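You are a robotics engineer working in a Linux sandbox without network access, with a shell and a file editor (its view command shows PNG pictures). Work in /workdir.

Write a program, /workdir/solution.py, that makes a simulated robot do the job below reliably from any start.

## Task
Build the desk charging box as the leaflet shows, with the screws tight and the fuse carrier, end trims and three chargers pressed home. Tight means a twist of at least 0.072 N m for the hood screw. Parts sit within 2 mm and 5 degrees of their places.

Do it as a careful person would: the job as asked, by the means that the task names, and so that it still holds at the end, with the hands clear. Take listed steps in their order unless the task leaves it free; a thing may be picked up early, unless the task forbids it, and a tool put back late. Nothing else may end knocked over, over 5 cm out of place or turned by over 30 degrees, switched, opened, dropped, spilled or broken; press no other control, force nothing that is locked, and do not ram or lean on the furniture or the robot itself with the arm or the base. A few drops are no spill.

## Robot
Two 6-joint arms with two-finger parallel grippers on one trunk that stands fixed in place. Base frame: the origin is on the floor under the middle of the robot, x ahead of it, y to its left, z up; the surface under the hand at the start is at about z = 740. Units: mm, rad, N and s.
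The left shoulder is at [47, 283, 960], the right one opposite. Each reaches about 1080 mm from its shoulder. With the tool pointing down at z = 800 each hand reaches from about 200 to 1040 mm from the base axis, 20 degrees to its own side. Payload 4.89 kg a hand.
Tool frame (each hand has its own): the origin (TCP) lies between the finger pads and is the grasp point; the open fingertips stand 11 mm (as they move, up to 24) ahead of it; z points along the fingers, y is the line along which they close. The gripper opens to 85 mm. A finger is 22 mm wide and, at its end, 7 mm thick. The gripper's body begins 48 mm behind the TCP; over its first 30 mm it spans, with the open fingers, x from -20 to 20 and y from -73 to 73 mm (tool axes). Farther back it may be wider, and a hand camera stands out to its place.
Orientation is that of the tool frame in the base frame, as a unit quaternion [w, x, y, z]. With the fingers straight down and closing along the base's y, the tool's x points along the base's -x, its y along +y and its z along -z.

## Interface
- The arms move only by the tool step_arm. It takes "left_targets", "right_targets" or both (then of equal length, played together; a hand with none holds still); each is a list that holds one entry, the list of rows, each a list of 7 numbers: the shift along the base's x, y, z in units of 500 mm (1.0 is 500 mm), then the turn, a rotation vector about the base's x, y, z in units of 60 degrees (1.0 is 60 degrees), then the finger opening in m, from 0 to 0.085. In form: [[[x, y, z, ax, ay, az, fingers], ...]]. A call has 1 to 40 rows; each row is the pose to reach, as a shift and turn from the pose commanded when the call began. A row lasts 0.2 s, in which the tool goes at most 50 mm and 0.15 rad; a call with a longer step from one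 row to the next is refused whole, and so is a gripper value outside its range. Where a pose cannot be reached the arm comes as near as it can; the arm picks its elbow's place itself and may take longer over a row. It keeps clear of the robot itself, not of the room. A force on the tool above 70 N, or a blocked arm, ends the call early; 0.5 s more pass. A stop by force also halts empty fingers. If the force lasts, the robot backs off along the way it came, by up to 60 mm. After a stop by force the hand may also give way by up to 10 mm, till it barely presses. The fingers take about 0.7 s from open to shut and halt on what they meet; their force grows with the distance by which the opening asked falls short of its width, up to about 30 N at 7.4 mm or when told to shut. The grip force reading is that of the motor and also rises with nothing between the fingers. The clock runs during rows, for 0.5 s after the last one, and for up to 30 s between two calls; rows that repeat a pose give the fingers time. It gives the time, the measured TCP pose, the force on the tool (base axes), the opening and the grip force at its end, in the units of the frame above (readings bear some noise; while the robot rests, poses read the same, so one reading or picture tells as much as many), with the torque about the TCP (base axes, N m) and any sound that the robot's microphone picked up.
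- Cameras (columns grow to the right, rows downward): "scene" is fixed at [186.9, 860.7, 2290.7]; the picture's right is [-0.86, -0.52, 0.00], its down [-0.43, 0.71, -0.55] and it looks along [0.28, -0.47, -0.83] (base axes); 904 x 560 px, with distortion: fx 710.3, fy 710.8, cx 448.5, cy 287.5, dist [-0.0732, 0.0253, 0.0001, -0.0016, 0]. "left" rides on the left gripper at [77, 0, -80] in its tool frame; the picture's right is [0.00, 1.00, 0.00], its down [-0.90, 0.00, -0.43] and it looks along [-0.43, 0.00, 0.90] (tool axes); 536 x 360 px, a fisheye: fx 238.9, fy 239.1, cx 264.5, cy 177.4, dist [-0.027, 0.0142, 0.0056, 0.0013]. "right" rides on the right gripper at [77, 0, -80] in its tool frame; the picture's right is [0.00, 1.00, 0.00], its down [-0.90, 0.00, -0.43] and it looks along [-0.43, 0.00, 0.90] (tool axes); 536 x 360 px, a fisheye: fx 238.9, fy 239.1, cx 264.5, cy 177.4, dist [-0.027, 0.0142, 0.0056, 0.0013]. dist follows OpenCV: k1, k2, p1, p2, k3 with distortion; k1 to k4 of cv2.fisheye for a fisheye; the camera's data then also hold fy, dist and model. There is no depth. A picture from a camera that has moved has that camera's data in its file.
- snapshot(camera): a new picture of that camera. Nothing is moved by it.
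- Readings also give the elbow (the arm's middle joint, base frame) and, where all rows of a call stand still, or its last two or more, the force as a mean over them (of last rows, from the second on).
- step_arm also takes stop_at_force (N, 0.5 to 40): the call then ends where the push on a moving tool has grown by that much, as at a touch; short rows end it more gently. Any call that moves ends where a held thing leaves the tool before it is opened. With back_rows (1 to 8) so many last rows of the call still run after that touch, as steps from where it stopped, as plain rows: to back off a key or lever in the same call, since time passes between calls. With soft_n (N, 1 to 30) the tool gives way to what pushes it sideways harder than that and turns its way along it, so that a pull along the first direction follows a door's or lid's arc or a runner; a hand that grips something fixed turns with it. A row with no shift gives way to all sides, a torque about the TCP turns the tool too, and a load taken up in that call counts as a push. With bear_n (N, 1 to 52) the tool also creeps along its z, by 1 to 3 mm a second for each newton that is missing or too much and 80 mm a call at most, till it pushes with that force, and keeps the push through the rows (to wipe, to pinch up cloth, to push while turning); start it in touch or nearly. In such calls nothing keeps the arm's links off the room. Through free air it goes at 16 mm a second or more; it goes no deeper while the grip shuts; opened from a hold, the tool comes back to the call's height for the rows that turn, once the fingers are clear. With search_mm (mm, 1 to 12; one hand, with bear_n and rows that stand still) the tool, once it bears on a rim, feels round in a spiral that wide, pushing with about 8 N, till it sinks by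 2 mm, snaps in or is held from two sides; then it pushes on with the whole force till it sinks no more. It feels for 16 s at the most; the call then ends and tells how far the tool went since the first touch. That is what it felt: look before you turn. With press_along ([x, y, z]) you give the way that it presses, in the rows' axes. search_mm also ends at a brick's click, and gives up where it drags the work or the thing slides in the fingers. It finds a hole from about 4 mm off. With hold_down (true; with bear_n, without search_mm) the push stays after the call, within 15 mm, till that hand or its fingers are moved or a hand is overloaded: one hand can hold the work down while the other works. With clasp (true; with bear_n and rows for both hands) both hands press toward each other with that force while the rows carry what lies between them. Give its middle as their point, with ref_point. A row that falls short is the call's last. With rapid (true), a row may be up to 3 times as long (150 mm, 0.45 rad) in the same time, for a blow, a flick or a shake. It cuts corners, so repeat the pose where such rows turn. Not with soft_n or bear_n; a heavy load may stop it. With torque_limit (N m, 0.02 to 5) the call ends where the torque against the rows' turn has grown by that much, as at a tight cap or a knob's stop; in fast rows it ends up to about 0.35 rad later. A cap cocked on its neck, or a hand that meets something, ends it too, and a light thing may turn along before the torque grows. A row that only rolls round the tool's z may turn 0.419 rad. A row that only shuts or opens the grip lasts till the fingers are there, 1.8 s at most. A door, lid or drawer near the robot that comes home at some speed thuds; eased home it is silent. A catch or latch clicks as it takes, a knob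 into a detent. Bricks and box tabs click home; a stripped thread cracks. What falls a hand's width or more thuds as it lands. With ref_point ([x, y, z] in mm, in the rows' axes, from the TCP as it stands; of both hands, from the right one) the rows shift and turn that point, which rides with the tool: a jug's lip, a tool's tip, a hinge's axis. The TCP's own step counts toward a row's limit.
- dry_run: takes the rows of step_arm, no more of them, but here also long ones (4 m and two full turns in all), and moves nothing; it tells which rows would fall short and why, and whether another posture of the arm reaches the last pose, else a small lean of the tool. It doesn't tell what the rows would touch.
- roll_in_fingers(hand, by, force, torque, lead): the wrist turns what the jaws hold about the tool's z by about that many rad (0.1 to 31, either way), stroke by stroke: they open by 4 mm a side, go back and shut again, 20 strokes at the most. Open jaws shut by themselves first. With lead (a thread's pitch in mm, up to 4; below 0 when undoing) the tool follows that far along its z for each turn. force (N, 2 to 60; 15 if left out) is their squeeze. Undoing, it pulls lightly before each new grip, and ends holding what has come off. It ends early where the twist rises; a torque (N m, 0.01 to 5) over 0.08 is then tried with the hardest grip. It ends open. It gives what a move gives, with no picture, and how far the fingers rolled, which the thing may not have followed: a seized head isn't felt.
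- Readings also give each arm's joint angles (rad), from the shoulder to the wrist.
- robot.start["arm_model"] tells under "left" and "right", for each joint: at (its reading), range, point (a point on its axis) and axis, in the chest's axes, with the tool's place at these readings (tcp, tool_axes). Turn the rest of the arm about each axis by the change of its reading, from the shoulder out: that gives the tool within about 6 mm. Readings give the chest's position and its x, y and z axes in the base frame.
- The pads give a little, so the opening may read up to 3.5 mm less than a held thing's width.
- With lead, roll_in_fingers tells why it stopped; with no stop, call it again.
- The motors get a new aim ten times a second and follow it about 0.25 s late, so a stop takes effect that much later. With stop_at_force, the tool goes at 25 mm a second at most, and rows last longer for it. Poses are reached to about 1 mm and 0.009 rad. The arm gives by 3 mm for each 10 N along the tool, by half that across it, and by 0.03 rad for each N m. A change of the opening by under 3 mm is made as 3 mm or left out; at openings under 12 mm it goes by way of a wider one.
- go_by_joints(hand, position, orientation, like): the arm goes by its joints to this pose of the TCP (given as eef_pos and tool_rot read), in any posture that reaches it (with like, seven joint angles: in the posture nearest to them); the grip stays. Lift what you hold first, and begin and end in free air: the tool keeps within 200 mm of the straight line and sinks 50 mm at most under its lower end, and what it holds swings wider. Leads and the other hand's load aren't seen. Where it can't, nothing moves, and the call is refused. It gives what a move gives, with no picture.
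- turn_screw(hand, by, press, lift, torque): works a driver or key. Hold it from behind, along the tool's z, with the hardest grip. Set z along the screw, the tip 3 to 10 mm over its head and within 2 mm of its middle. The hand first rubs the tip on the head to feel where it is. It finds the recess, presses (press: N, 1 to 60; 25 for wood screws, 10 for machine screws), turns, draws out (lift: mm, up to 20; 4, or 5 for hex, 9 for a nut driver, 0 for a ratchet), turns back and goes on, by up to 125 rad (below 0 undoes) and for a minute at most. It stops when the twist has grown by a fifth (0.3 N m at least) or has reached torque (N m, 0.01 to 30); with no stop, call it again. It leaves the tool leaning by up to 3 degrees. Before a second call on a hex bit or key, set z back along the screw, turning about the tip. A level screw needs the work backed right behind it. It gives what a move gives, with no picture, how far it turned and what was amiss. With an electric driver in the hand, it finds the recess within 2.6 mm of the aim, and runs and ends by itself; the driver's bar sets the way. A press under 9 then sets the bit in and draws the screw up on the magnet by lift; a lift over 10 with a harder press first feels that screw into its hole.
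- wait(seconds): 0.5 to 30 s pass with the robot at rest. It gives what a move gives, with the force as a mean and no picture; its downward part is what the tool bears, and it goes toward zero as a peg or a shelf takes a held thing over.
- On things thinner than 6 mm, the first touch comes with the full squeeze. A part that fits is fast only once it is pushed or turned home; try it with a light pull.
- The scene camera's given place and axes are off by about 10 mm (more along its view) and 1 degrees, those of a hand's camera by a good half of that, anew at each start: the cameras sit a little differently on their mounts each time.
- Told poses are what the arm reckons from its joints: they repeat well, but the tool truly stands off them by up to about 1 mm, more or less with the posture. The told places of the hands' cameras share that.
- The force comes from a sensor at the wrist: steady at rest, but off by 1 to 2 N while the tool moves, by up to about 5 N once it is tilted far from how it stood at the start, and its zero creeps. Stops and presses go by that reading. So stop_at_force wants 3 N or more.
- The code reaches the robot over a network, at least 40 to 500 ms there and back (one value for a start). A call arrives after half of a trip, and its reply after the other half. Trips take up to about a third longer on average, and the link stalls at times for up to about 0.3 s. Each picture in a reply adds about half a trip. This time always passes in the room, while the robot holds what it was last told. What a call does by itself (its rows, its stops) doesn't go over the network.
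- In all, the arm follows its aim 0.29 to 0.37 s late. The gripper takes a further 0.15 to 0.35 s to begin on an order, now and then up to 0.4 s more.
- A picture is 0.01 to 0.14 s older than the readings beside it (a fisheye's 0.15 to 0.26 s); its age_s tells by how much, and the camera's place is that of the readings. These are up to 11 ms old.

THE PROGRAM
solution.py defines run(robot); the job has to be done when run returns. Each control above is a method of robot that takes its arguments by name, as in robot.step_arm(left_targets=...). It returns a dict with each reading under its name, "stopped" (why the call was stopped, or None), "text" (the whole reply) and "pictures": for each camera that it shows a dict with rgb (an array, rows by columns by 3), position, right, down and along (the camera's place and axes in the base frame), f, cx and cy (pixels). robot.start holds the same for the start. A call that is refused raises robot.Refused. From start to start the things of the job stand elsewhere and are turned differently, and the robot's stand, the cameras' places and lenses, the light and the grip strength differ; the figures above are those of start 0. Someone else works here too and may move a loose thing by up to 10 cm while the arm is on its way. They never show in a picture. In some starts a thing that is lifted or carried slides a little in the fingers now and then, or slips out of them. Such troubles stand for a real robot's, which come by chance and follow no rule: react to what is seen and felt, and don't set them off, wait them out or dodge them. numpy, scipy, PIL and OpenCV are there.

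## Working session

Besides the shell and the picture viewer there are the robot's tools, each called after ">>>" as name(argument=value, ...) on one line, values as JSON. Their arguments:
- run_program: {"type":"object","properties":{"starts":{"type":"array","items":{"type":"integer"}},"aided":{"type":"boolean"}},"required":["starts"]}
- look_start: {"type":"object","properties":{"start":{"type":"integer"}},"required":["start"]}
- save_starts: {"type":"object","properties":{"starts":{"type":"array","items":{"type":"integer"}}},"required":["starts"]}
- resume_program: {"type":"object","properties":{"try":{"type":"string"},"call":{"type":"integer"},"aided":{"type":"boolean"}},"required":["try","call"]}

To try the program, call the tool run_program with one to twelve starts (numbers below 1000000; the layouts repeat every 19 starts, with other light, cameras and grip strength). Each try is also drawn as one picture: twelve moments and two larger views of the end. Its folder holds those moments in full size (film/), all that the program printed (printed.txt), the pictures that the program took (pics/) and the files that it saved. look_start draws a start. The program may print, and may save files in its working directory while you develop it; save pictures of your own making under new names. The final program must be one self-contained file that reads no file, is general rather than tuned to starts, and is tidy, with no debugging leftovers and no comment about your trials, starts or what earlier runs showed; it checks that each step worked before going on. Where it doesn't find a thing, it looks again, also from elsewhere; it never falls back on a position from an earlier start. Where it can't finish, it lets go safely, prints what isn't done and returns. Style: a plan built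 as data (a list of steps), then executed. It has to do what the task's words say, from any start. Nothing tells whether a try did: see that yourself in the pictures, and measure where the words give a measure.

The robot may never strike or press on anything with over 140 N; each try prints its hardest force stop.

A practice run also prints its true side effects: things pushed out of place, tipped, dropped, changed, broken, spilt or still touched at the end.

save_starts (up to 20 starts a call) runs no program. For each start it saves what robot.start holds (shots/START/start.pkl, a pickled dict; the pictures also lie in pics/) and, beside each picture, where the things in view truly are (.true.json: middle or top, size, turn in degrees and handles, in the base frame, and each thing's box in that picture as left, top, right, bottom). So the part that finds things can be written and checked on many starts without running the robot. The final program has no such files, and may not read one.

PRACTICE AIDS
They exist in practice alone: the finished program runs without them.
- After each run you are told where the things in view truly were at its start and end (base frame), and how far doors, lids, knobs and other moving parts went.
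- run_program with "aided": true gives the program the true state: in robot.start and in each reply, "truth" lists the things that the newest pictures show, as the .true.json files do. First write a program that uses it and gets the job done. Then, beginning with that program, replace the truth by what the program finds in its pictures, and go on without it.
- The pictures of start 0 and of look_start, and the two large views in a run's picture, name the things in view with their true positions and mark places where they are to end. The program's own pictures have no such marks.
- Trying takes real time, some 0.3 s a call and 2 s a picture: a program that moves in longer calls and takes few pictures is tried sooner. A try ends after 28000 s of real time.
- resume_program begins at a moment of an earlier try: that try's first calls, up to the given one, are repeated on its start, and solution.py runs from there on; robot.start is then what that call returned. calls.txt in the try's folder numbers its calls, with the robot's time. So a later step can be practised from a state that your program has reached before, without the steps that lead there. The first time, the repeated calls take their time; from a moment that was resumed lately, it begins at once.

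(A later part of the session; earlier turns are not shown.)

```bash
cd /workdir && cat src/d_camera.py src/e_fit.py
```

```text
# ---------------------------------------------------------------- hand cameras

MOUNT = shift(77, 0, -80) @ turn(Y, -25.47) @ turn(Z, 90)

# Straight pieces of one open finger's outline in the tool frame; the other finger mirrors them.
FINGER_OUTLINE = np.array([
    ((-10.47, -42.52, 8.56), (-10.98, -42.70, -25.15)), ((6.09, -42.75, 11.10), (-7.25, -42.64, 10.74)),
    ((6.85, -56.18, -24.09), (6.61, -56.26, -10.51)), ((11.64, -71.70, -60.52), (11.57, -74.27, -41.25)),
    ((6.93, -67.37, -33.45), (6.55, -61.84, -31.09)), ((-11.57, -61.55, -43.37), (-12.17, -60.54, -53.89)),
    ((16.73, -35.98, -59.97), (16.34, -40.77, -54.45)), ((9.68, -14.77, -48.42), (9.55, -8.23, -48.36)),
    ((9.72, -6.63, -48.79), (9.63, -2.34, -49.91)), ((11.74, -73.31, -37.34), (11.68, -71.34, -35.29)),
    ((11.67, -69.12, -34.50), (11.72, -65.51, -35.17)), ((11.70, -56.06, -32.46), (11.84, -54.21, -29.66)),
    ((-11.05, -43.12, -26.33), (-10.74, -45.39, -26.49)), ((6.81, -56.18, -1.98), (7.11, -54.70, 2.39))])


def sample(image, pixels):
    pixels = np.asarray(pixels, np.float32)
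    count = pixels.size // 2
    padded = np.resize(pixels.reshape(-1, 2), (count // 1024 + 1, 1024, 2))
    values = cv2.remap(image, padded, None, cv2.INTER_LINEAR, borderMode=cv2.BORDER_REPLICATE)
    return values.reshape(-1, *image.shape[2:])[:count].reshape(*pixels.shape[:-1], *image.shape[2:])


class Lens:
    """The fisheye model."""

    def __init__(self, picture):
        self.focal = np.array([picture["f"], picture["fy"]])
        self.centre = np.array([picture["cx"], picture["cy"]])
        self.terms = np.array(picture["dist"], float)
        self.size = np.array(picture["rgb"].shape[1::-1])

    def _stretch(self, angle):
        square = angle * angle
        k = self.terms
        return 1 + square * (k[0] + square * (k[1] + square * (k[2] + square * k[3])))

    def project(self, points):
        radius = np.hypot(points[..., 0], points[..., 1]) + 1e-9
        angle = np.arctan2(radius, points[..., 2])
        return points[..., :2] * (angle * self._stretch(angle) / radius)[..., None] * self.focal + self.centre

    def rays(self, pixels):
        plane = (np.asarray(pixels, float) - self.centre) / self.focal
        radius = np.hypot(plane[..., 0], plane[..., 1]) + 1e-9
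        angle = radius
        for _ in range(6):
            angle = radius / self._stretch(angle)
        return np.concatenate([plane * (np.sin(angle) / radius)[..., None], np.cos(angle)[..., None]], -1)

    def covers(self, pixels, margin=3):
        inside = ((pixels > margin) & (pixels < self.size - 1 - margin)).all(-1)
        return inside & (np.linalg.norm(pixels - self.centre, axis=-1) < self.centre[0] - margin)

    def line(self, points, alongs):
        """Pixels of edge points, the edge's unit normals there, and the pixels that 1 mm of it covers."""
        pixels = self.project(points)
        step = (self.project(points + 0.1 * alongs) - pixels) * 10
        length = np.linalg.norm(step, axis=-1) + 1e-9
        return pixels, np.stack([step[..., 1], -step[..., 0]], -1) / length[..., None], length

    def slope(self, points, normals):
        """How the pixel moves along each normal when the point moves."""
        pixels = self.project(points)
        return np.stack([((self.project(points + 0.01 * axis) - pixels) * normals).sum(-1) * 100
                         for axis in np.eye(3)], -1)


def profiles(image, pixels, normals, reach):
    """The picture's values and their slope along short lines across edges, in steps of half a pixel."""
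    offsets = np.arange(-reach - 2, reach + 2.1, 0.5)
    line = pixels[:, None] + normals[:, None] * offsets[:, None]
    beside = normals[:, None, ::-1] * (1.0, -1.0)
    values = (sample(image, line - beside) + sample(image, line) + sample(image, line + beside)) / 3
    slope = ndimage.gaussian_filter1d(values, 1.3, axis=1, order=1, truncate=3) * 2
    return offsets[3:-3], values[:, 3:-3], slope[:, 3:-3]


def peaks(offsets, strength):
    """Sub-pixel places of the local maxima in each row, with their heights (0 where there is none)."""
    before, here, after = strength[:, :-2], strength[:, 1:-1], strength[:, 2:]
    fine = np.clip((before - after) / (2 * (before - 2 * here + after) - 1e-9), -0.5, 0.5)
    return offsets[1:-1] + 0.5 * fine, np.where((here >= before) & (here > after), here, 0)


def find_mount(pictures):
    """The camera's true pose in the tool frame, from the outline of the open fingers."""
    lens = Lens(pictures[0])
    grey = np.max([picture["rgb"].mean(2) for picture in pictures], axis=0).astype(np.float32)
    counts = np.maximum(2, np.linalg.norm(np.diff(FINGER_OUTLINE, axis=1)[:, 0], axis=1) / 1.5).astype(int)
    points = np.concatenate([np.linspace(a, b, n) for (a, b), n in zip(FINGER_OUTLINE, counts)])
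    alongs = np.repeat(unit(FINGER_OUTLINE[:, 1] - FINGER_OUTLINE[:, 0]), counts, axis=0)
    points, alongs = np.r_[points, points * (1, -1, 1)], np.r_[alongs, alongs * (-1, 1, -1)]
    points, alongs = carry(inverse(MOUNT), points), alongs @ MOUNT[:3, :3]
    slopes = np.dstack(np.gradient(cv2.GaussianBlur(grey, (0, 0), 2.5))[::-1])
    trials = grid(np.arange(-18, 18.1, 1.5), np.arange(-18, 18.1, 1.5), np.arange(-24, 24.1, 2)).reshape(-1, 3)
    pixels = lens.project(points[::3] - trials[:, None])
    normals = lens.line(points[::3], alongs[::3])[1]
    votes = np.clip((sample(slopes, pixels) * normals).sum(2), -8, 8) * lens.covers(pixels)
    error, swell = shift(*trials[votes.sum(1).argmax()]), 0.0
    for reach in (6, 5, 4, 3, 2, 2, 2, 2):
        seen = carry(inverse(error), points)
        pixels, normals, _ = lens.line(seen, alongs @ error[:3, :3])
        offsets, _, slope = profiles(grey, pixels, normals, reach)
        places, heights = peaks(offsets, slope)
        miss = places[np.arange(len(places)), heights.argmax(1)] - swell
        weight = (heights.max(1) > 4) * lens.covers(pixels) / (1 + (miss * 5 / reach) ** 2)
        pull = lens.slope(seen, normals)
        rows = np.c_[-pull, -np.cross(seen, pull), np.ones(len(pull))]
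        stiffness = np.diag([0, 0, 0, 100, 100, 100, 0.1])
        state = np.r_[np.zeros(3), rotation_vector(error), swell]
        step = np.linalg.solve(rows.T @ (rows * weight[:, None]) + stiffness + 1e-6 * np.eye(7),
                               rows.T @ (weight * miss) - stiffness @ state)
        error, swell = error @ twist(step), swell + step[6]
    if np.mean(weight > 0.4) < 0.45:
        raise Trouble("the fingers' outline is not clear in the hand camera")
    return MOUNT @ error


# ---------------------------------------------------------------- fitting shapes to pictures

# Ranges of log(red / green), log(green / blue) and brightness, with the table's grey as the unit.
COLOURS = {
    "black": ((-0.09, 0.22), (-0.11, 0.35), (0.0, 0.55)),
    "hole": ((-2.0, 2.0), (-2.0, 2.0), (0.0, 0.55)),
    "blue": ((-1.5, -0.12), (-1.2, -0.30), (0.25, 2.5)),
    "green": ((-1.5, -0.10), (0.35, 1.2), (0.3, 2.5)),
    "brown": ((0.30, 0.60), (0.12, 0.60), (0.3, 1.05)),
    "orange": ((0.52, 1.6), (0.36, 2.0), (0.3, 2.5)),
    "red": ((0.55, 2.0), (-0.15, 0.2), (0.3, 2.5)),
    "grey": ((-0.03, 0.14), (-0.06, 0.19), (0.45, 1.25)),
    "white": ((-0.02, 0.11), (-0.02, 0.15), (0.65, 3.0)),
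    "steel": ((-0.05, 0.35), (-0.06, 0.2), (0.35, 2.0)),
    "brass": ((0.12, 0.6), (0.55, 2.5), (0.15, 2.5)),
    "wood": ((0.12, 0.25), (0.22, 0.45), (0.4, 1.5)),
}


def likeness(colours, name):
    """From 0 to 1, how well each colour fits the named one."""
    logs = np.log(colours + 0.04)
    features = logs[..., 0] - logs[..., 1], logs[..., 1] - logs[..., 2], colours.max(-1)
    excess = sum((np.maximum(0, np.maximum(low - value, value - high)) / soft) ** 2
                 for value, (low, high), soft in zip(features, COLOURS[name], (0.06, 0.07, 0.13)))
    return np.exp(-excess)


class View:
    """One picture of a hand camera, with where it was taken from and what of the robot stood in it."""

    def __init__(self, picture, tool, mount, white, screens):
        self.lens = Lens(picture)
        self.tool = tool
        self.camera = tool @ mount
        self.eye = self.camera[:3, 3]
        self.into = inverse(self.camera)
        self.image = picture["rgb"].astype(np.float32)
        self.white = np.asarray(white, np.float32)
        self.screens = screens

    def project(self, points):
        return self.lens.project(carry(self.into, points))

    def rays(self, pixels):
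        return self.lens.rays(pixels) @ self.camera[:3, :3].T

    def sees(self, points, others=None):
        seen = self.lens.covers(self.project(points))
        for boxes in (self.screens, others):
            if boxes is not None:
                seen[seen] = ~boxes.hide(self.eye, points[seen])
        return seen

    def colours(self, points):
        """Colours at these points, scaled so that the table reads (1, 1, 1)."""
        return sample(self.image, self.project(points)) / self.white


class Edges:
    """The edge points of a placed shape that one view shows, in the shape's frame."""

    def __init__(self, shape, place, view, others=None, stride=1):
        eye = carry(inverse(place), view.eye)
        points, alongs, outs, radii, marks = (
            values[::stride] for values in (shape.points, shape.alongs, shape.outs, shape.radii, shape.marks))
        lifted = points + 0.25 * outs
        seen = marks > 0
        if radii.any():
            core = points - outs * (radii * np.sqrt(2))[:, None]
            sideways = unit(np.cross(alongs, core - eye))
            facing = (sideways * outs).sum(1)
            points = core + sideways * (np.sign(facing) * radii)[:, None]
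            seen &= (radii == 0) | (abs(facing) > 0.7)
        seen[seen] = view.sees(carry(place, lifted[seen]), others)
        seen[seen] = ~shape.boxes.hide(eye, lifted[seen])
        self.view, self.points = view, points[seen]
        relative = view.into @ place
        self.pixels, self.normals, length = view.lens.line(carry(relative, self.points), alongs[seen] @ relative[:3, :3].T)
        self.weight = np.minimum(1, length * shape.spacing * stride / 2) * marks[seen]

    def match(self, reach):
        """Finds the picture's edges nearby: their offsets in pixels and how clear they are."""
        offsets, values, slope = profiles(self.view.image, self.pixels, self.normals, reach)
        self.places, heights = peaks(offsets, np.linalg.norm(slope, axis=2))
        contrast = heights / (1.2 + 0.012 * values[:, 1:-1].mean(2))
        self.quality = contrast ** 2 / (contrast ** 2 + 4)
        return self


def matched_edges(shape, place, views, others, reach, stride=1):
    every = [Edges(shape, place, view, others, stride) for view in views]
    return [edges.match(reach) for edges in every if len(edges.points) > 2]


FREE = (20, 20, 20, 0.5, 0.5, 0.5)
LYING = (20, 20, 0.02, 1e-4, 1e-4, 0.5)


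def refine(shape, place, views, others=None, slack=FREE, axes=None, reaches=(5, 3, 2, 1.5), stride=1):
    """Moves the shape onto the pictures' edges. slack tells how freely, along and about the given axes."""
    first = place
    axes = np.eye(3) if axes is None else axes[:3, :3]
    stiffness = np.diag(1 / np.square(slack)) * 2
    for reach in reaches:
        data = matched_edges(shape, place, views, others, reach, stride)
        if not data:
            break
        for spread in (0.6 * reach, 0.4 * reach, 0.3 * reach):
            pivot = pose(axes, carry(place, shape.middle))
            drift = inverse(pivot) @ place @ inverse(first) @ pivot
            system, target = stiffness.copy(), -stiffness @ np.r_[drift[:3, 3], rotation_vector(drift)]
            for edges in data:
                view, normals, weight = edges.view, edges.normals, edges.weight
                points = carry(place, edges.points)
                seen = carry(view.into, points)
                misses = edges.places - ((view.lens.project(seen) - edges.pixels) * normals).sum(1)[:, None]
                trust = edges.quality / (1 + (misses / spread) ** 2) ** 2
                best = (np.arange(len(trust)), trust.argmax(1))
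                pull = view.lens.slope(seen, normals) @ view.into[:3, :3] @ axes
                rows = np.c_[pull, np.cross((points - pivot[:3, 3]) @ axes, pull)]
                system += rows.T @ (rows * (weight * trust[best])[:, None])
                target += rows.T @ (weight * trust[best] * misses[best])
            place = pivot @ twist(np.linalg.solve(system, target)) @ inverse(pivot) @ place
    return place


def edge_support(shape, place, views, others=None):
    """The share of the shape's visible edges that the pictures show, and how much edge was in sight."""
    found = total = 0.0
    for edges in matched_edges(shape, place, views, others, 2):
        found += edges.weight @ (edges.quality * np.exp(-(edges.places / 1.2) ** 2)).max(1)
        total += edges.weight.sum()
    return found / (total + 5), total


def facing_skin(shape, place, view, others=None):
    eye = carry(inverse(place), view.eye)
    lifted = shape.skin + 0.25 * shape.normals
    seen = (unit(eye - shape.skin) * shape.normals).sum(1) > 0.2
    seen[seen] = view.sees(carry(place, lifted[seen]), others)
    seen[seen] = ~shape.boxes.hide(eye, lifted[seen])
    return np.flatnonzero(seen)


def colour_support(shape, place, views, others=None):
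    """How well the pictures show the shape's colours on its faces; small patches count for more than their size."""
    sums, counts = np.zeros((2, len(shape.colours)))
    for view in views:
        seen = facing_skin(shape, place, view, others)
        colours = view.colours(carry(place, shape.skin[seen]))
        for index, name in enumerate(shape.colours):
            chosen = shape.tints[seen] == index
            sums[index] += likeness(colours[chosen], name).sum()
            counts[index] += chosen.sum()
    weights = np.sqrt(counts)
    return weights @ (sums / np.maximum(counts, 1)) / (weights.sum() + 0.2)


def support(shape, place, views, others=None):
    return edge_support(shape, place, views, others)[0] * colour_support(shape, place, views, others) ** 0.7


def sphere_points(count):
    height = (np.arange(count) + 0.5) / count
    angle = np.arange(count) * np.pi * (3 - np.sqrt(5))
    return np.stack([np.sqrt(1 - height ** 2) * np.cos(angle), np.sqrt(1 - height ** 2) * np.sin(angle), height], 1)


CUBE_TURNS = Rotation.create_group("O").as_matrix()


class Patch:
    """The piece of a picture round a point, with its edges sorted by direction."""

    def __init__(self, view, point, radius, colours):
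        self.view = view
        scale = view.lens.focal[0] / np.linalg.norm(point - view.eye)
        middle, half = view.project(point), min(200, 1.25 * (radius + 14) * scale + 4)
        self.corner = np.clip(np.round(middle - half), 0, view.lens.size - 8).astype(int)
        far = np.clip(np.round(middle + half), self.corner + 8, view.lens.size).astype(int)
        image = cv2.GaussianBlur(view.image[self.corner[1]:far[1], self.corner[0]:far[0]], (0, 0), 0.8)
        self.likeness = [likeness(image / view.white, name) for name in colours]
        down, right = np.gradient(image, axis=(0, 1))
        xx, xy, yy = (cv2.GaussianBlur((a * b).sum(2), (0, 0), 1.0) for a, b in ((right, right), (right, down), (down, down)))
        self.angle = np.arctan2(2 * xy, xx - yy) / 2
        contrast = np.hypot(2 * xy, xx - yy) / (1.5 + 0.015 * image.mean(2)) ** 2
        self.strength = contrast / (contrast + 4) * (np.hypot(2 * xy, xx - yy) / (xx + yy + 1e-6)) ** 4
        self.blur = max(1.0, 1.3 * scale)

    def planes(self, point, radius, colour):
        """For edge pixels on or beside the colour: the normal of the plane through eye and edge, and a weight."""
        beside = cv2.dilate(cv2.blur(self.likeness[colour], (3, 3)), np.ones((5, 5)))
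        row, column = np.nonzero(self.strength * beside > 0.15)
        pixels, angle = np.c_[column, row] + self.corner, self.angle[row, column]
        rays = self.view.rays(pixels)
        normals = unit(np.cross(rays, self.view.rays(pixels + np.c_[-np.sin(angle), np.cos(angle)])))
        depth = np.linalg.norm(point - self.view.eye)
        aside = np.linalg.norm(np.cross(rays, point - self.view.eye), axis=1)
        weights = (self.strength * beside)[row, column] * np.exp(-(aside / (radius + 3)) ** 6)
        return normals, weights * self.view.sees(self.view.eye + depth * rays)

    def edge_maps(self):
        bins = np.arange(8) * np.pi / 8
        maps = [self.strength * np.maximum(np.cos(2 * (self.angle - b)), 0) ** 3 for b in bins]
        size = 2 * int(self.blur / 1.5) + 1
        return np.stack([cv2.GaussianBlur(cv2.dilate(m.astype(np.float32), np.ones((size, size))), (0, 0), self.blur / 1.5)
                         for m in maps])

    def look_up(self, maps, layers, pixels):
        spot = np.clip(np.round(pixels - self.corner).astype(int), 0, np.array(maps.shape[:0:-1]) - 1)
        return maps[layers, spot[..., 1], spot[..., 0]]


def box_frames(normals, weights, count):
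    """The likeliest sets of three square directions for edges that lie in the given planes."""
    normals, weights = normals[weights > 0.05], weights[weights > 0.05]
    stride = len(weights) // 1500 + 1
    normals, weights = normals[::stride].astype(np.float32), weights[::stride].astype(np.float32)

    def votes(directions):
        return np.exp(-(directions.astype(np.float32) @ normals.T / 0.06) ** 2)

    def polish(frame):
        for _ in range(6):
            along = normals @ frame
            axis = abs(along).argmin(1)
            miss = along[np.arange(len(axis)), axis]
            rows, trust = np.cross(frame.T[axis], normals), weights * np.exp(-(miss / 0.08) ** 2)
            step = np.linalg.solve(rows.T @ (rows * trust[:, None]) + 0.3 * np.eye(3), -rows.T @ (trust * miss))
            frame = Rotation.from_rotvec(step).as_matrix() @ frame
        return frame, votes(frame.T).max(0) @ weights

    directions = sphere_points(2500)
    tally = votes(directions) @ weights
    firsts = [Z]
    while len(firsts) < 7:
        firsts.append(directions[tally.argmax()])
        tally[abs(directions @ firsts[-1]) > np.cos(0.2)] = 0
    found = []
    for first in firsts:
        u = unit(np.cross(first, (0.6, 0.7, 0.1)))
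        angles = np.radians(np.arange(0, 180, 2))[:, None]
        circle = np.cos(angles) * u + np.sin(angles) * np.cross(first, u)
        seen = votes(circle)
        tally = np.maximum(np.maximum(seen[:45], seen[45:]), votes(first[None])) @ weights
        for _ in range(2):
            best = tally.argmax()
            frame = np.column_stack([circle[best], circle[best + 45], first])
            found.append((frame, np.inf) if first is Z else polish(frame))
            tally[np.arange(best - 6, best + 7) % 45] = 0
    frames = []
    for frame, _ in sorted(found, key=lambda item: -item[1]):
        if all(abs(frame.T @ other).max(1).min() < np.cos(0.1) for other in frames):
            frames.append(frame)
    return frames[:count]


def search(shape, point, views, others=None):
    """Finds a compact shape in any attitude near a point. Gives its support and its pose."""
    views = [view for view in views if view.lens.covers(view.project(point), 10)]
    patches = [Patch(view, point, shape.radius, shape.colours) for view in views]
    if not patches:
        return 0.0, shift(*point)
    main = np.bincount(shape.tints).argmax()
    normals, weights = map(np.concatenate, zip(*[p.planes(point, shape.radius, main) for p in patches]))
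    offsets = grid(*[np.arange(-12, 12.1, 3)] * 3).reshape(-1, 3)
    offsets = offsets[np.linalg.norm(offsets, axis=1) < 13.5]
    prepared = [(p, p.edge_maps(), np.stack(p.likeness), p.view.project(point + offsets) - p.view.project(point))
                for p in patches]
    turns = []
    for cube in CUBE_TURNS:
        if not any(np.allclose(cube @ twin[:3, :3], other) for twin in shape.twins for other in turns):
            turns.append(cube)
    trials = []
    for frame, cube in itertools.product(box_frames(normals, weights, 6), turns):
        place = pose(frame @ cube, point) @ shift(*-shape.middle)
        lines, length, tints, area = 0.0, 5.0, 0.0, 1.0
        for p, edge_maps, colour_maps, moves in prepared:
            edges = Edges(shape, place, p.view, others, 3)
            layers = np.round(np.arctan2(*edges.normals.T[::-1]) * 8 / np.pi).astype(int) % 8
            lines = lines + p.look_up(edge_maps, layers, edges.pixels + moves[:, None]) @ edges.weight
            skin = facing_skin(shape, place, p.view, others)[::3]
            pixels = p.view.project(carry(place, shape.skin[skin]))
            tints = tints + p.look_up(colour_maps, shape.tints[skin], pixels + moves[:, None]).sum(1)
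            length, area = length + edges.weight.sum(), area + len(skin)
        score = lines / length * tints / area
        trials.append((score.max(), moved(place, offsets[score.argmax()])))
    trials.sort(key=lambda trial: -trial[0])
    places = [refine(shape, place, views, others, reaches=(5, 3), stride=2) for _, place in trials[:8]]
    best = max(places, key=lambda place: support(shape, place, views, others))
    return best_attitude(shape, refine(shape, best, views, others, reaches=(3, 2)), turns, views, others)


def best_attitude(shape, place, turns, views, others):
    """Tries the shape the other ways round in the same spot, and keeps the way that fits best."""
    ways = [place @ pose(cube, shape.middle - cube @ shape.middle) for cube in turns]
    ways = [refine(shape, way, views, others, reaches=(4,), stride=2) for way in ways]
    ways = sorted(ways, key=lambda way: -support(shape, way, views, others))[:3]
    ways = [refine(shape, way, views, others, reaches=(3, 2, 1.5)) for way in [place, *ways]]
    return max(((support(shape, way, views, others), way) for way in ways), key=lambda pair: pair[0])
```

```bash
cd /workdir && cat src/g_arm.py src/h_grasps.py src/i_cell.py
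```

```text
# ---------------------------------------------------------------- arms

UPPER_ARM, FOREARM, WRIST_ASIDE, WRIST_AHEAD, TOOL_LENGTH = 425.0, 392.0, 127.0, 100.0, 242.0
OPEN = 85.0


class Arm:
    """One arm: its readings, its kinematics and the rows that move it."""

    def __init__(self, robot, name):
        self.robot, self.name = robot, name
        self.sign = -1 if name == "left" else 1
        model = robot.start["arm_model"][name]
        self.base = np.array(robot.start["chest position"]) + model["point"][0]
        self.limits = np.delete(np.array(model["range"]), 2, axis=0) + (0.06, -0.06)
        self.limits[4] = 0.3, np.pi - 0.3
        self.asked = OPEN
        self.mount, self.white = MOUNT, np.full(3, 140.0)
        self.held = self.grip = self.width = None
        self.read(robot.start)

    def read(self, reply):
        w, x, y, z = reply[self.name + "_tool_rot"]
        self.tool = pose(Rotation.from_quat([x, y, z, w]).as_matrix(), reply[self.name + "_eef_pos"])
        self.opening = float(reply[self.name + "_gripper_width"])
        self.force = np.array(reply[self.name + "_wrist_force"], float)
        self.joints = np.delete(np.array(reply[self.name + "_joint angles"], float), 2)
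        return reply

    def solve(self, tool):
        """Joint angles for a tool pose, elbow up; None where it is out of reach."""
        along = tool[:3, 2]
        wrist = tool[:3, 3] - TOOL_LENGTH * along - self.base
        radius = np.hypot(*wrist[:2])
        if radius < 2 * WRIST_ASIDE:
            return None
        azimuth = np.arctan2(wrist[1], wrist[0]) - np.arcsin(self.sign * WRIST_ASIDE / radius)
        ahead, aside = np.array([[np.cos(azimuth), np.sin(azimuth), 0], [-np.sin(azimuth), np.cos(azimuth), 0]])
        link = unit(np.cross(along, aside))
        out, up = (wrist - WRIST_AHEAD * link) @ ahead, (wrist - WRIST_AHEAD * link)[2]
        bend = (out ** 2 + up ** 2 - UPPER_ARM ** 2 - FOREARM ** 2) / (2 * UPPER_ARM * FOREARM)
        if abs(bend) > 1:
            return None
        elbow = np.arccos(bend)
        lift = np.arctan2(out, up) - np.arctan2(FOREARM * np.sin(elbow), UPPER_ARM + FOREARM * bend)
        joints = np.array([self.sign * azimuth, lift, elbow, lift + elbow - np.arctan2(-link[2], link @ ahead),
                           np.arccos(np.clip(self.sign * along @ aside, -1, 1)),
                           self.sign * np.arctan2(link @ tool[:3, 1], -link @ tool[:3, 0])])
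        return joints if ((joints >= self.limits[:, 0]) & (joints <= self.limits[:, 1])).all() else None

    def _frames(self, joints):
        swing, lift, elbow, pitch, yaw, roll = joints
        plane = pose(None, self.base) @ turn(Z, np.degrees(self.sign * swing))
        upper = plane @ turn(Y, np.degrees(lift))
        fore = upper @ shift(z=UPPER_ARM) @ turn(Y, np.degrees(elbow))
        wrist = fore @ shift(z=FOREARM) @ turn(Y, -np.degrees(pitch))
        flange = wrist @ shift(WRIST_AHEAD, self.sign * WRIST_ASIDE) @ turn(X, self.sign * (90 - np.degrees(yaw))) @ DOWN
        return upper, fore, wrist, flange @ turn(Z, self.sign * np.degrees(roll)) @ shift(z=TOOL_LENGTH)

    def forward(self, joints):
        return self._frames(joints)[-1]

    def links(self, joints):
        """Boxes round upper arm, forearm and wrist."""
        upper, fore, wrist, tool = self._frames(joints)
        s = self.sign
        return Boxes.union([
            Boxes.spanning([(-55, 55, s * 80, s * 200, -60, UPPER_ARM + 60)]).at(upper),
            Boxes.spanning([(-42, 42, -45, 45, -55, FOREARM)]).at(fore),
            Boxes.spanning([(-40, 40, -s * 60, s * 85, -40, 40), (-58, 60, s * 87, s * 167, -40, 40)]).at(wrist),
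            Boxes.spanning([(-38, 38, -38, 38, -TOOL_LENGTH - 58, -150)]).at(tool)])

    def load(self):
        """What the hand holds, in the tool frame."""
        return Boxes() if self.held is None else self.held.shape.bulk.at(inverse(self.grip))

    def body(self):
        return Boxes.union([self.links(self.joints), hand_boxes(self.opening).at(self.tool), self.load().at(self.tool)])

    def line(self, start, end, pace=40.0):
        distance, angle = gap(start, end)
        count = int(max(distance / pace, angle / 7.5)) + 1
        return [between(start, end, (k + 1) / count) for k in range(count)]

    def sweep(self, start, end):
        """Joint angles on the straight way between two postures, one for each row."""
        fine = [self.forward(joints) for joints in np.linspace(start, end, 7)]
        steps = np.array([gap(a, b) for a, b in zip(fine, fine[1:])])
        count = int(6 * (steps / (43, 7.8)).max()) + 1
        return list(np.linspace(start, end, count + 1)[1:])

    def send(self, poses, **options):
        """Plays poses as rows. Gives why it stopped, or None."""
        for first in range(0, len(poses), 20):
            rows = [[*(p[:3, 3] - self.tool[:3, 3]) / 500, *rotation_vector(p @ inverse(self.tool)) / (np.pi / 3),
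                     self.asked / 1000] for p in poses[first:first + 20]]
            reply = self.read(self.robot.step_arm(**{self.name + "_targets": [np.array(rows).tolist()]}, **options))
            if reply["stopped"]:
                return reply["stopped"]
            if first + 20 < len(poses) and gap(self.tool, poses[first + 19])[0] > 6:
                return "fell short"
        return None

    def slide(self, target, pace=40.0, **options):
        """A straight move."""
        return self.send(self.line(self.tool, target, pace) + [target], **options)

    def settle(self, target, within=0.3):
        for _ in range(2):
            distance, angle = gap(self.tool, target)
            if distance > within or angle > 0.25:
                self.slide(target)

    def fingers(self, opening):
        self.asked = float(np.clip(opening, 0, OPEN))
        self.send([self.tool] * 3)

    def rest(self):
        """The force on the tool at rest."""
        self.read(self.robot.wait(seconds=0.5))
        return self.force


# ---------------------------------------------------------------- grasps

# For each kind: the axis along which the fingers close, and the piece of the part that they may take.
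MODULE_HOLDS = [(1, (-22.4, 22.4, -22.4, 22.4, 2, 36)), (0, (-22.4, 22.4, -22.4, 22.4, 20, 36))]
HOLDS = {
    "foot": [(1, (-60, 60, -34, 34, 0, 8))],
    "hood": [(1, (-30, 30, -29, 29, 0, 39))],
    "fuse block": [(axis, (-19, 19, -22.5, 22.5, 0, 26)) for axis in (1, 0, 2)],
    "fuse carrier": [(axis, (-6, 6, -13, 13, 0, 29)) for axis in (0, 1, 2)],
    "switch": MODULE_HOLDS, "socket": MODULE_HOLDS, "usb": MODULE_HOLDS,
    "trim": [(axis, (-11, 11, -28, 28, 0, 12)) for axis in (0, 1, 2)],
    "charger": [(axis, (-21.5, 21.5, -22, 22, 20, 48)) for axis in (1, 0)],
    "driver": [(1, (-17, 17, -19, 19, 130, 222))],
    **{colour + " bar": [(axis, (-45, 45, -2.5, 2.5, 0, 10 if colour == "green" else 18)) for axis in (1, 2)]
       for colour in LANES},
}


@dataclass(eq=False)
class Grasp:
    tool: np.ndarray    # the tool's pose in the part's frame
    width: float
    cost: float

    @property
    def slant(self):
        """Degrees between the fingers and the part's own downward direction."""
        return 180 - tilt(self.tool)


def make_grasps(kind):
    shape, grasps = SHAPES[kind], []
    for axis, span in HOLDS[kind]:
        box = Boxes.spanning([span])
        middle, half = box.centres[0], box.halves[0]
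        width, across = 2 * half[axis], np.eye(3)[axis]
        face = grid(*[[0] if k == axis else np.linspace(-0.95, 0.95, 20) * half[k] for k in range(3)]).reshape(-1, 3)
        area = 4 * half.prod() / half[axis]
        body = Boxes.union([hand_boxes(width).only(np.arange(11) % 4 > 1), hand_boxes(width).only(np.arange(11) > 7)])
        for degrees in range(0, 360, 15):
            along = turn(across, degrees)[:3, :3] @ (X if axis == 2 else -Z)
            aside = np.cross(across, along)
            extent, breadth = abs(along) @ half, abs(aside) @ half
            offsets = (0,) if degrees % 45 else (0, -max(8, breadth - 11), max(8, breadth - 11))
            for depth, offset in itertools.product((4, 6, 9, 13, 18, 24, 32, 45), offsets):
                tip = depth - extent
                under = (abs(face @ aside - offset) < 11) & (face @ along < tip) & (face @ along > tip - 37)
                touch = under.mean() * area
                if depth > 2 * extent + 3 or touch < min(80, 0.2 * area) or (depth > 32 and extent < 30):
                    continue
                centre = middle + along * (tip - finger_reach(width)) + aside * offset
                cost = 8 / np.sqrt(touch) + abs(offset) / 30 + 0.3 * (degrees % 90 > 0) + 0.2 * (axis != HOLDS[kind][0][0])
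                for side in SIDES:
                    tool = pose(np.column_stack([side * aside, side * across, along]), centre)
                    if body.at(tool).clearance(shape.bulk, 5) > 1.5:
                        grasps.append(Grasp(tool, width, cost))
    return sorted(grasps, key=lambda grasp: grasp.cost)


@functools.cache
def grasps_of(kind):
    return make_grasps(kind)


def back(tool, distance):
    return tool @ shift(z=-distance)


def swept_hand(width, play, distance=45):
    """The room that a hand needs to come in opened by this much a side, and to close."""
    opening = min(OPEN, width + 2 * play)
    wide = hand_boxes(opening)
    wide = Boxes(wide.centres - (0, 0, distance / 2), wide.axes, wide.halves + (0, 0, distance / 2))
    return Boxes.union([wide, finger_boxes(width)])


# ---------------------------------------------------------------- the work place

@dataclass(eq=False)
class Thing:
    kind: str
    place: np.ndarray
    seat: np.ndarray = None     # its pose on the foot, once it is fitted
    views: list = field(default_factory=list)

    @property
    def shape(self):
        return SHAPES[self.kind]

    @property
    def centre(self):
        return carry(self.place, self.shape.middle)


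class Cell:
    """Both arms, what is known of the things round them, and safe ways to move and to look."""

    def __init__(self, robot):
        self.robot = robot
        self.left, self.right = self.arms = Arm(robot, "left"), Arm(robot, "right")
        self.things = []
        self.room = Boxes.spanning([(0, 2000, -1500, 1500, TABLE - 100, TABLE)])

    def other(self, arm):
        return self.right if arm is self.left else self.left

    def all(self, kind):
        return [thing for thing in self.things if thing.kind == kind]

    def one(self, kind):
        if not self.all(kind):
            raise Trouble(f"the {kind} was not found")
        return self.all(kind)[0]

    def lying(self, *without):
        return [thing for thing in self.things if thing not in (*without, self.left.held, self.right.held)]

    def obstacles(self, *without):
        return Boxes.union([self.room, *[t.shape.bulk.at(t.place) for t in self.lying(*without)]])

    def screens(self, *without):
        """What may hide a thing from a camera."""
        return Boxes.union([t.shape.boxes.at(t.place) for t in self.lying(*without)])

    def posture_fits(self, arm, tool, obstacles, margin=6.0):
        joints = arm.solve(tool)
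        return joints is not None and arm.links(joints).clearance(obstacles, margin + 1) > margin

    # ---- moving

    def home(self, arm):
        return shift(400, 420 if arm is self.left else -320, 1090) @ DOWN

    def raised(self, arm, tool, height):
        """The pose at this height, drawn in toward the shoulder as far as reach demands."""
        lifted = moved(tool, Z * max(0.0, height - tool[2, 3]))
        inward = unit((arm.base - tool[:3, 3]) * (1, 1, 0))
        for distance in range(0, 200, 20):
            joints = arm.solve(moved(lifted, distance * inward))
            if joints is not None:
                return joints
        return None

    def routes(self, arm, goal):
        yield []
        home = arm.solve(self.home(arm))
        for through_home, height in itertools.product((False, True), (850, 890, 940, 1000, 1070, 1140)):
            first, last = self.raised(arm, arm.tool, height), self.raised(arm, goal, height)
            if through_home:
                yield [first, home, last]
            else:
                yield from ([first], [last], [first, last])
        for distance, inward, height in itertools.product((0, 50), (0, 100, 200), (900, 1020, 1120)):
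            first, last = (self.raised(arm, moved(back(tool, distance), -inward * X), height) for tool in (arm.tool, goal))
            yield [arm.solve(back(arm.tool, distance)), first, last, arm.solve(back(goal, distance))]

    def route(self, arm, goal, margin):
        """Rows of a way to the goal that keeps clear of everything, or None."""
        start, end = arm.solve(arm.tool), arm.solve(goal)
        start = arm.joints if start is None else start
        if end is None:
            return None
        obstacles = Boxes.union([self.obstacles(), self.other(arm).body()])
        hand = Boxes.union([hand_boxes(arm.opening), arm.load()])
        if arm.held is None:
            hand = Boxes.union([hand, finger_boxes(arm.asked)])

        def room(joints):
            return Boxes.union([hand.at(arm.forward(joints)), arm.links(joints)]).clearance(obstacles, margin)

        ends = [(arm.forward(joints), room(joints) - 1.5) for joints in (start, end)]

        def is_clear(joints):
            tool = arm.forward(joints)
            return room(joints) >= min(margin, *[free + 0.12 * sum(gap(tool, at)) for at, free in ends])

        for vias in self.routes(arm, goal):
            if any(via is None for via in vias):
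                continue
            stops = [start, *vias, end]
            legs = [arm.sweep(a, b) for a, b in zip(stops, stops[1:])]
            rows = [start, *itertools.chain(*legs)]
            if all(is_clear(a + (b - a) * share) for share in (1, 0.33, 0.67) for a, b in zip(rows, rows[1:])):
                return [arm.forward(joints) for leg in legs for joints in (*leg, leg[-1])]
        return None

    def park(self, arm):
        if gap(arm.tool, self.home(arm))[0] > 20:
            self.go(arm, self.home(arm), alone=False)

    def go(self, arm, goal, alone=True):
        if alone:
            self.park(self.other(arm))
        for _ in range(3):
            rows = self.route(arm, goal, 20.0) or self.route(arm, goal, 7.0)
            if rows is None:
                raise Trouble(f"no clear way for the {arm.name} arm")
            stopped = arm.send([*arm.line(arm.tool, rows[0])[:-1], *rows])
            if stopped and "force" in stopped:
                raise Trouble(f"the {arm.name} arm met something on its way")
            if gap(arm.tool, goal)[0] < 4 and gap(arm.tool, goal)[1] < 2:
                return
        raise Trouble(f"the {arm.name} arm does not get to its goal")

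    # ---- looking

    def picture(self, arm):
        picture = self.robot.snapshot(camera=arm.name)["pictures"][arm.name]
        axes = Rotation.from_matrix(np.column_stack([picture[key] for key in ("right", "down", "along")])).as_matrix()
        tool = pose(axes @ MOUNT[:3, :3].T, arm.tool[:3, 3])
        other = self.other(arm)
        screens = Boxes.union([gripper_boxes(arm.opening).grown(0.7).at(tool),
                               hand_boxes(other.opening).grown(1.5).at(other.tool), other.links(other.joints)])
        view = View(picture, tool, arm.mount, arm.white, screens)
        view.arm, view.picture = arm, picture
        return view

    def outlooks(self, arm, point, distance, avoid=()):
        """Tool poses that show a point well from about this distance, the handiest first."""
        obstacles, screens = self.obstacles(), Boxes.union([self.room, self.screens()])
        screens = screens.only(screens.distances(point)[0] > 12)
        hand = Boxes.union([hand_boxes(max(arm.opening, arm.asked)), arm.load()])
        sight = arm.mount[:3, :3] @ unit((0, -0.16, 1))
        ring = point + 22 * np.array([X, Y, -X, -Y, 0 * Z])
        trials = []
        for yaw, pitch, stretch in itertools.product(range(0, 360, 30), (0, 15, -15, -30), (1, 1.3)):
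            tool = turn(Z, yaw) @ turn(Y, pitch) @ DOWN
            eye = point - tool[:3, :3] @ sight * distance * stretch
            tool[:3, 3] = eye - tool[:3, :3] @ arm.mount[:3, 3]
            joints = arm.solve(tool)
            if joints is None:
                continue
            apart = min([np.degrees(np.arccos(np.clip(unit(eye - point) @ unit(seen - point), -1, 1))) for seen in avoid] + [45])
            effort = abs(joints - arm.joints) @ (0.6, 0.3, 0.2, 0.3, 0.3, 0.25)
            cost = effort + (45 - apart) / 14 + 3 * (stretch - 1) + abs(pitch + 8) / 60 + 3 * screens.hide(eye, ring).mean()
            trials.append((cost, tool, joints))
        for cost, tool, joints in sorted(trials, key=lambda trial: trial[0]):
            if Boxes.union([hand.at(tool), arm.links(joints)]).clearance(obstacles, 15) > 12:
                yield cost, tool

    def watcher(self, point):
        """The free hand on the point's side."""
        free = [arm for arm in self.arms if arm.held is None] or list(self.arms)
        return min(free, key=lambda arm: np.linalg.norm(point - arm.base) - 60 * (gap(arm.tool, self.home(arm))[0] > 20))

    def look(self, point, distance=155.0, avoid=(), arm=None):
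        arm = arm or self.watcher(point)
        if arm.held is None:
            arm.asked = OPEN
        for _, tool in itertools.islice(self.outlooks(arm, np.asarray(point, float), distance, avoid), 6):
            self.park(self.other(arm))
            if self.route(arm, tool, 7.0):
                self.go(arm, tool)
                return self.picture(arm)
        raise Trouble("no place to look from")

    def look_round(self, point, count=2, distance=155.0, arm=None):
        arm, views = arm or self.watcher(point), []
        while len(views) < count:
            views.append(self.look(point, distance, [view.eye for view in views], arm))
        return views
```

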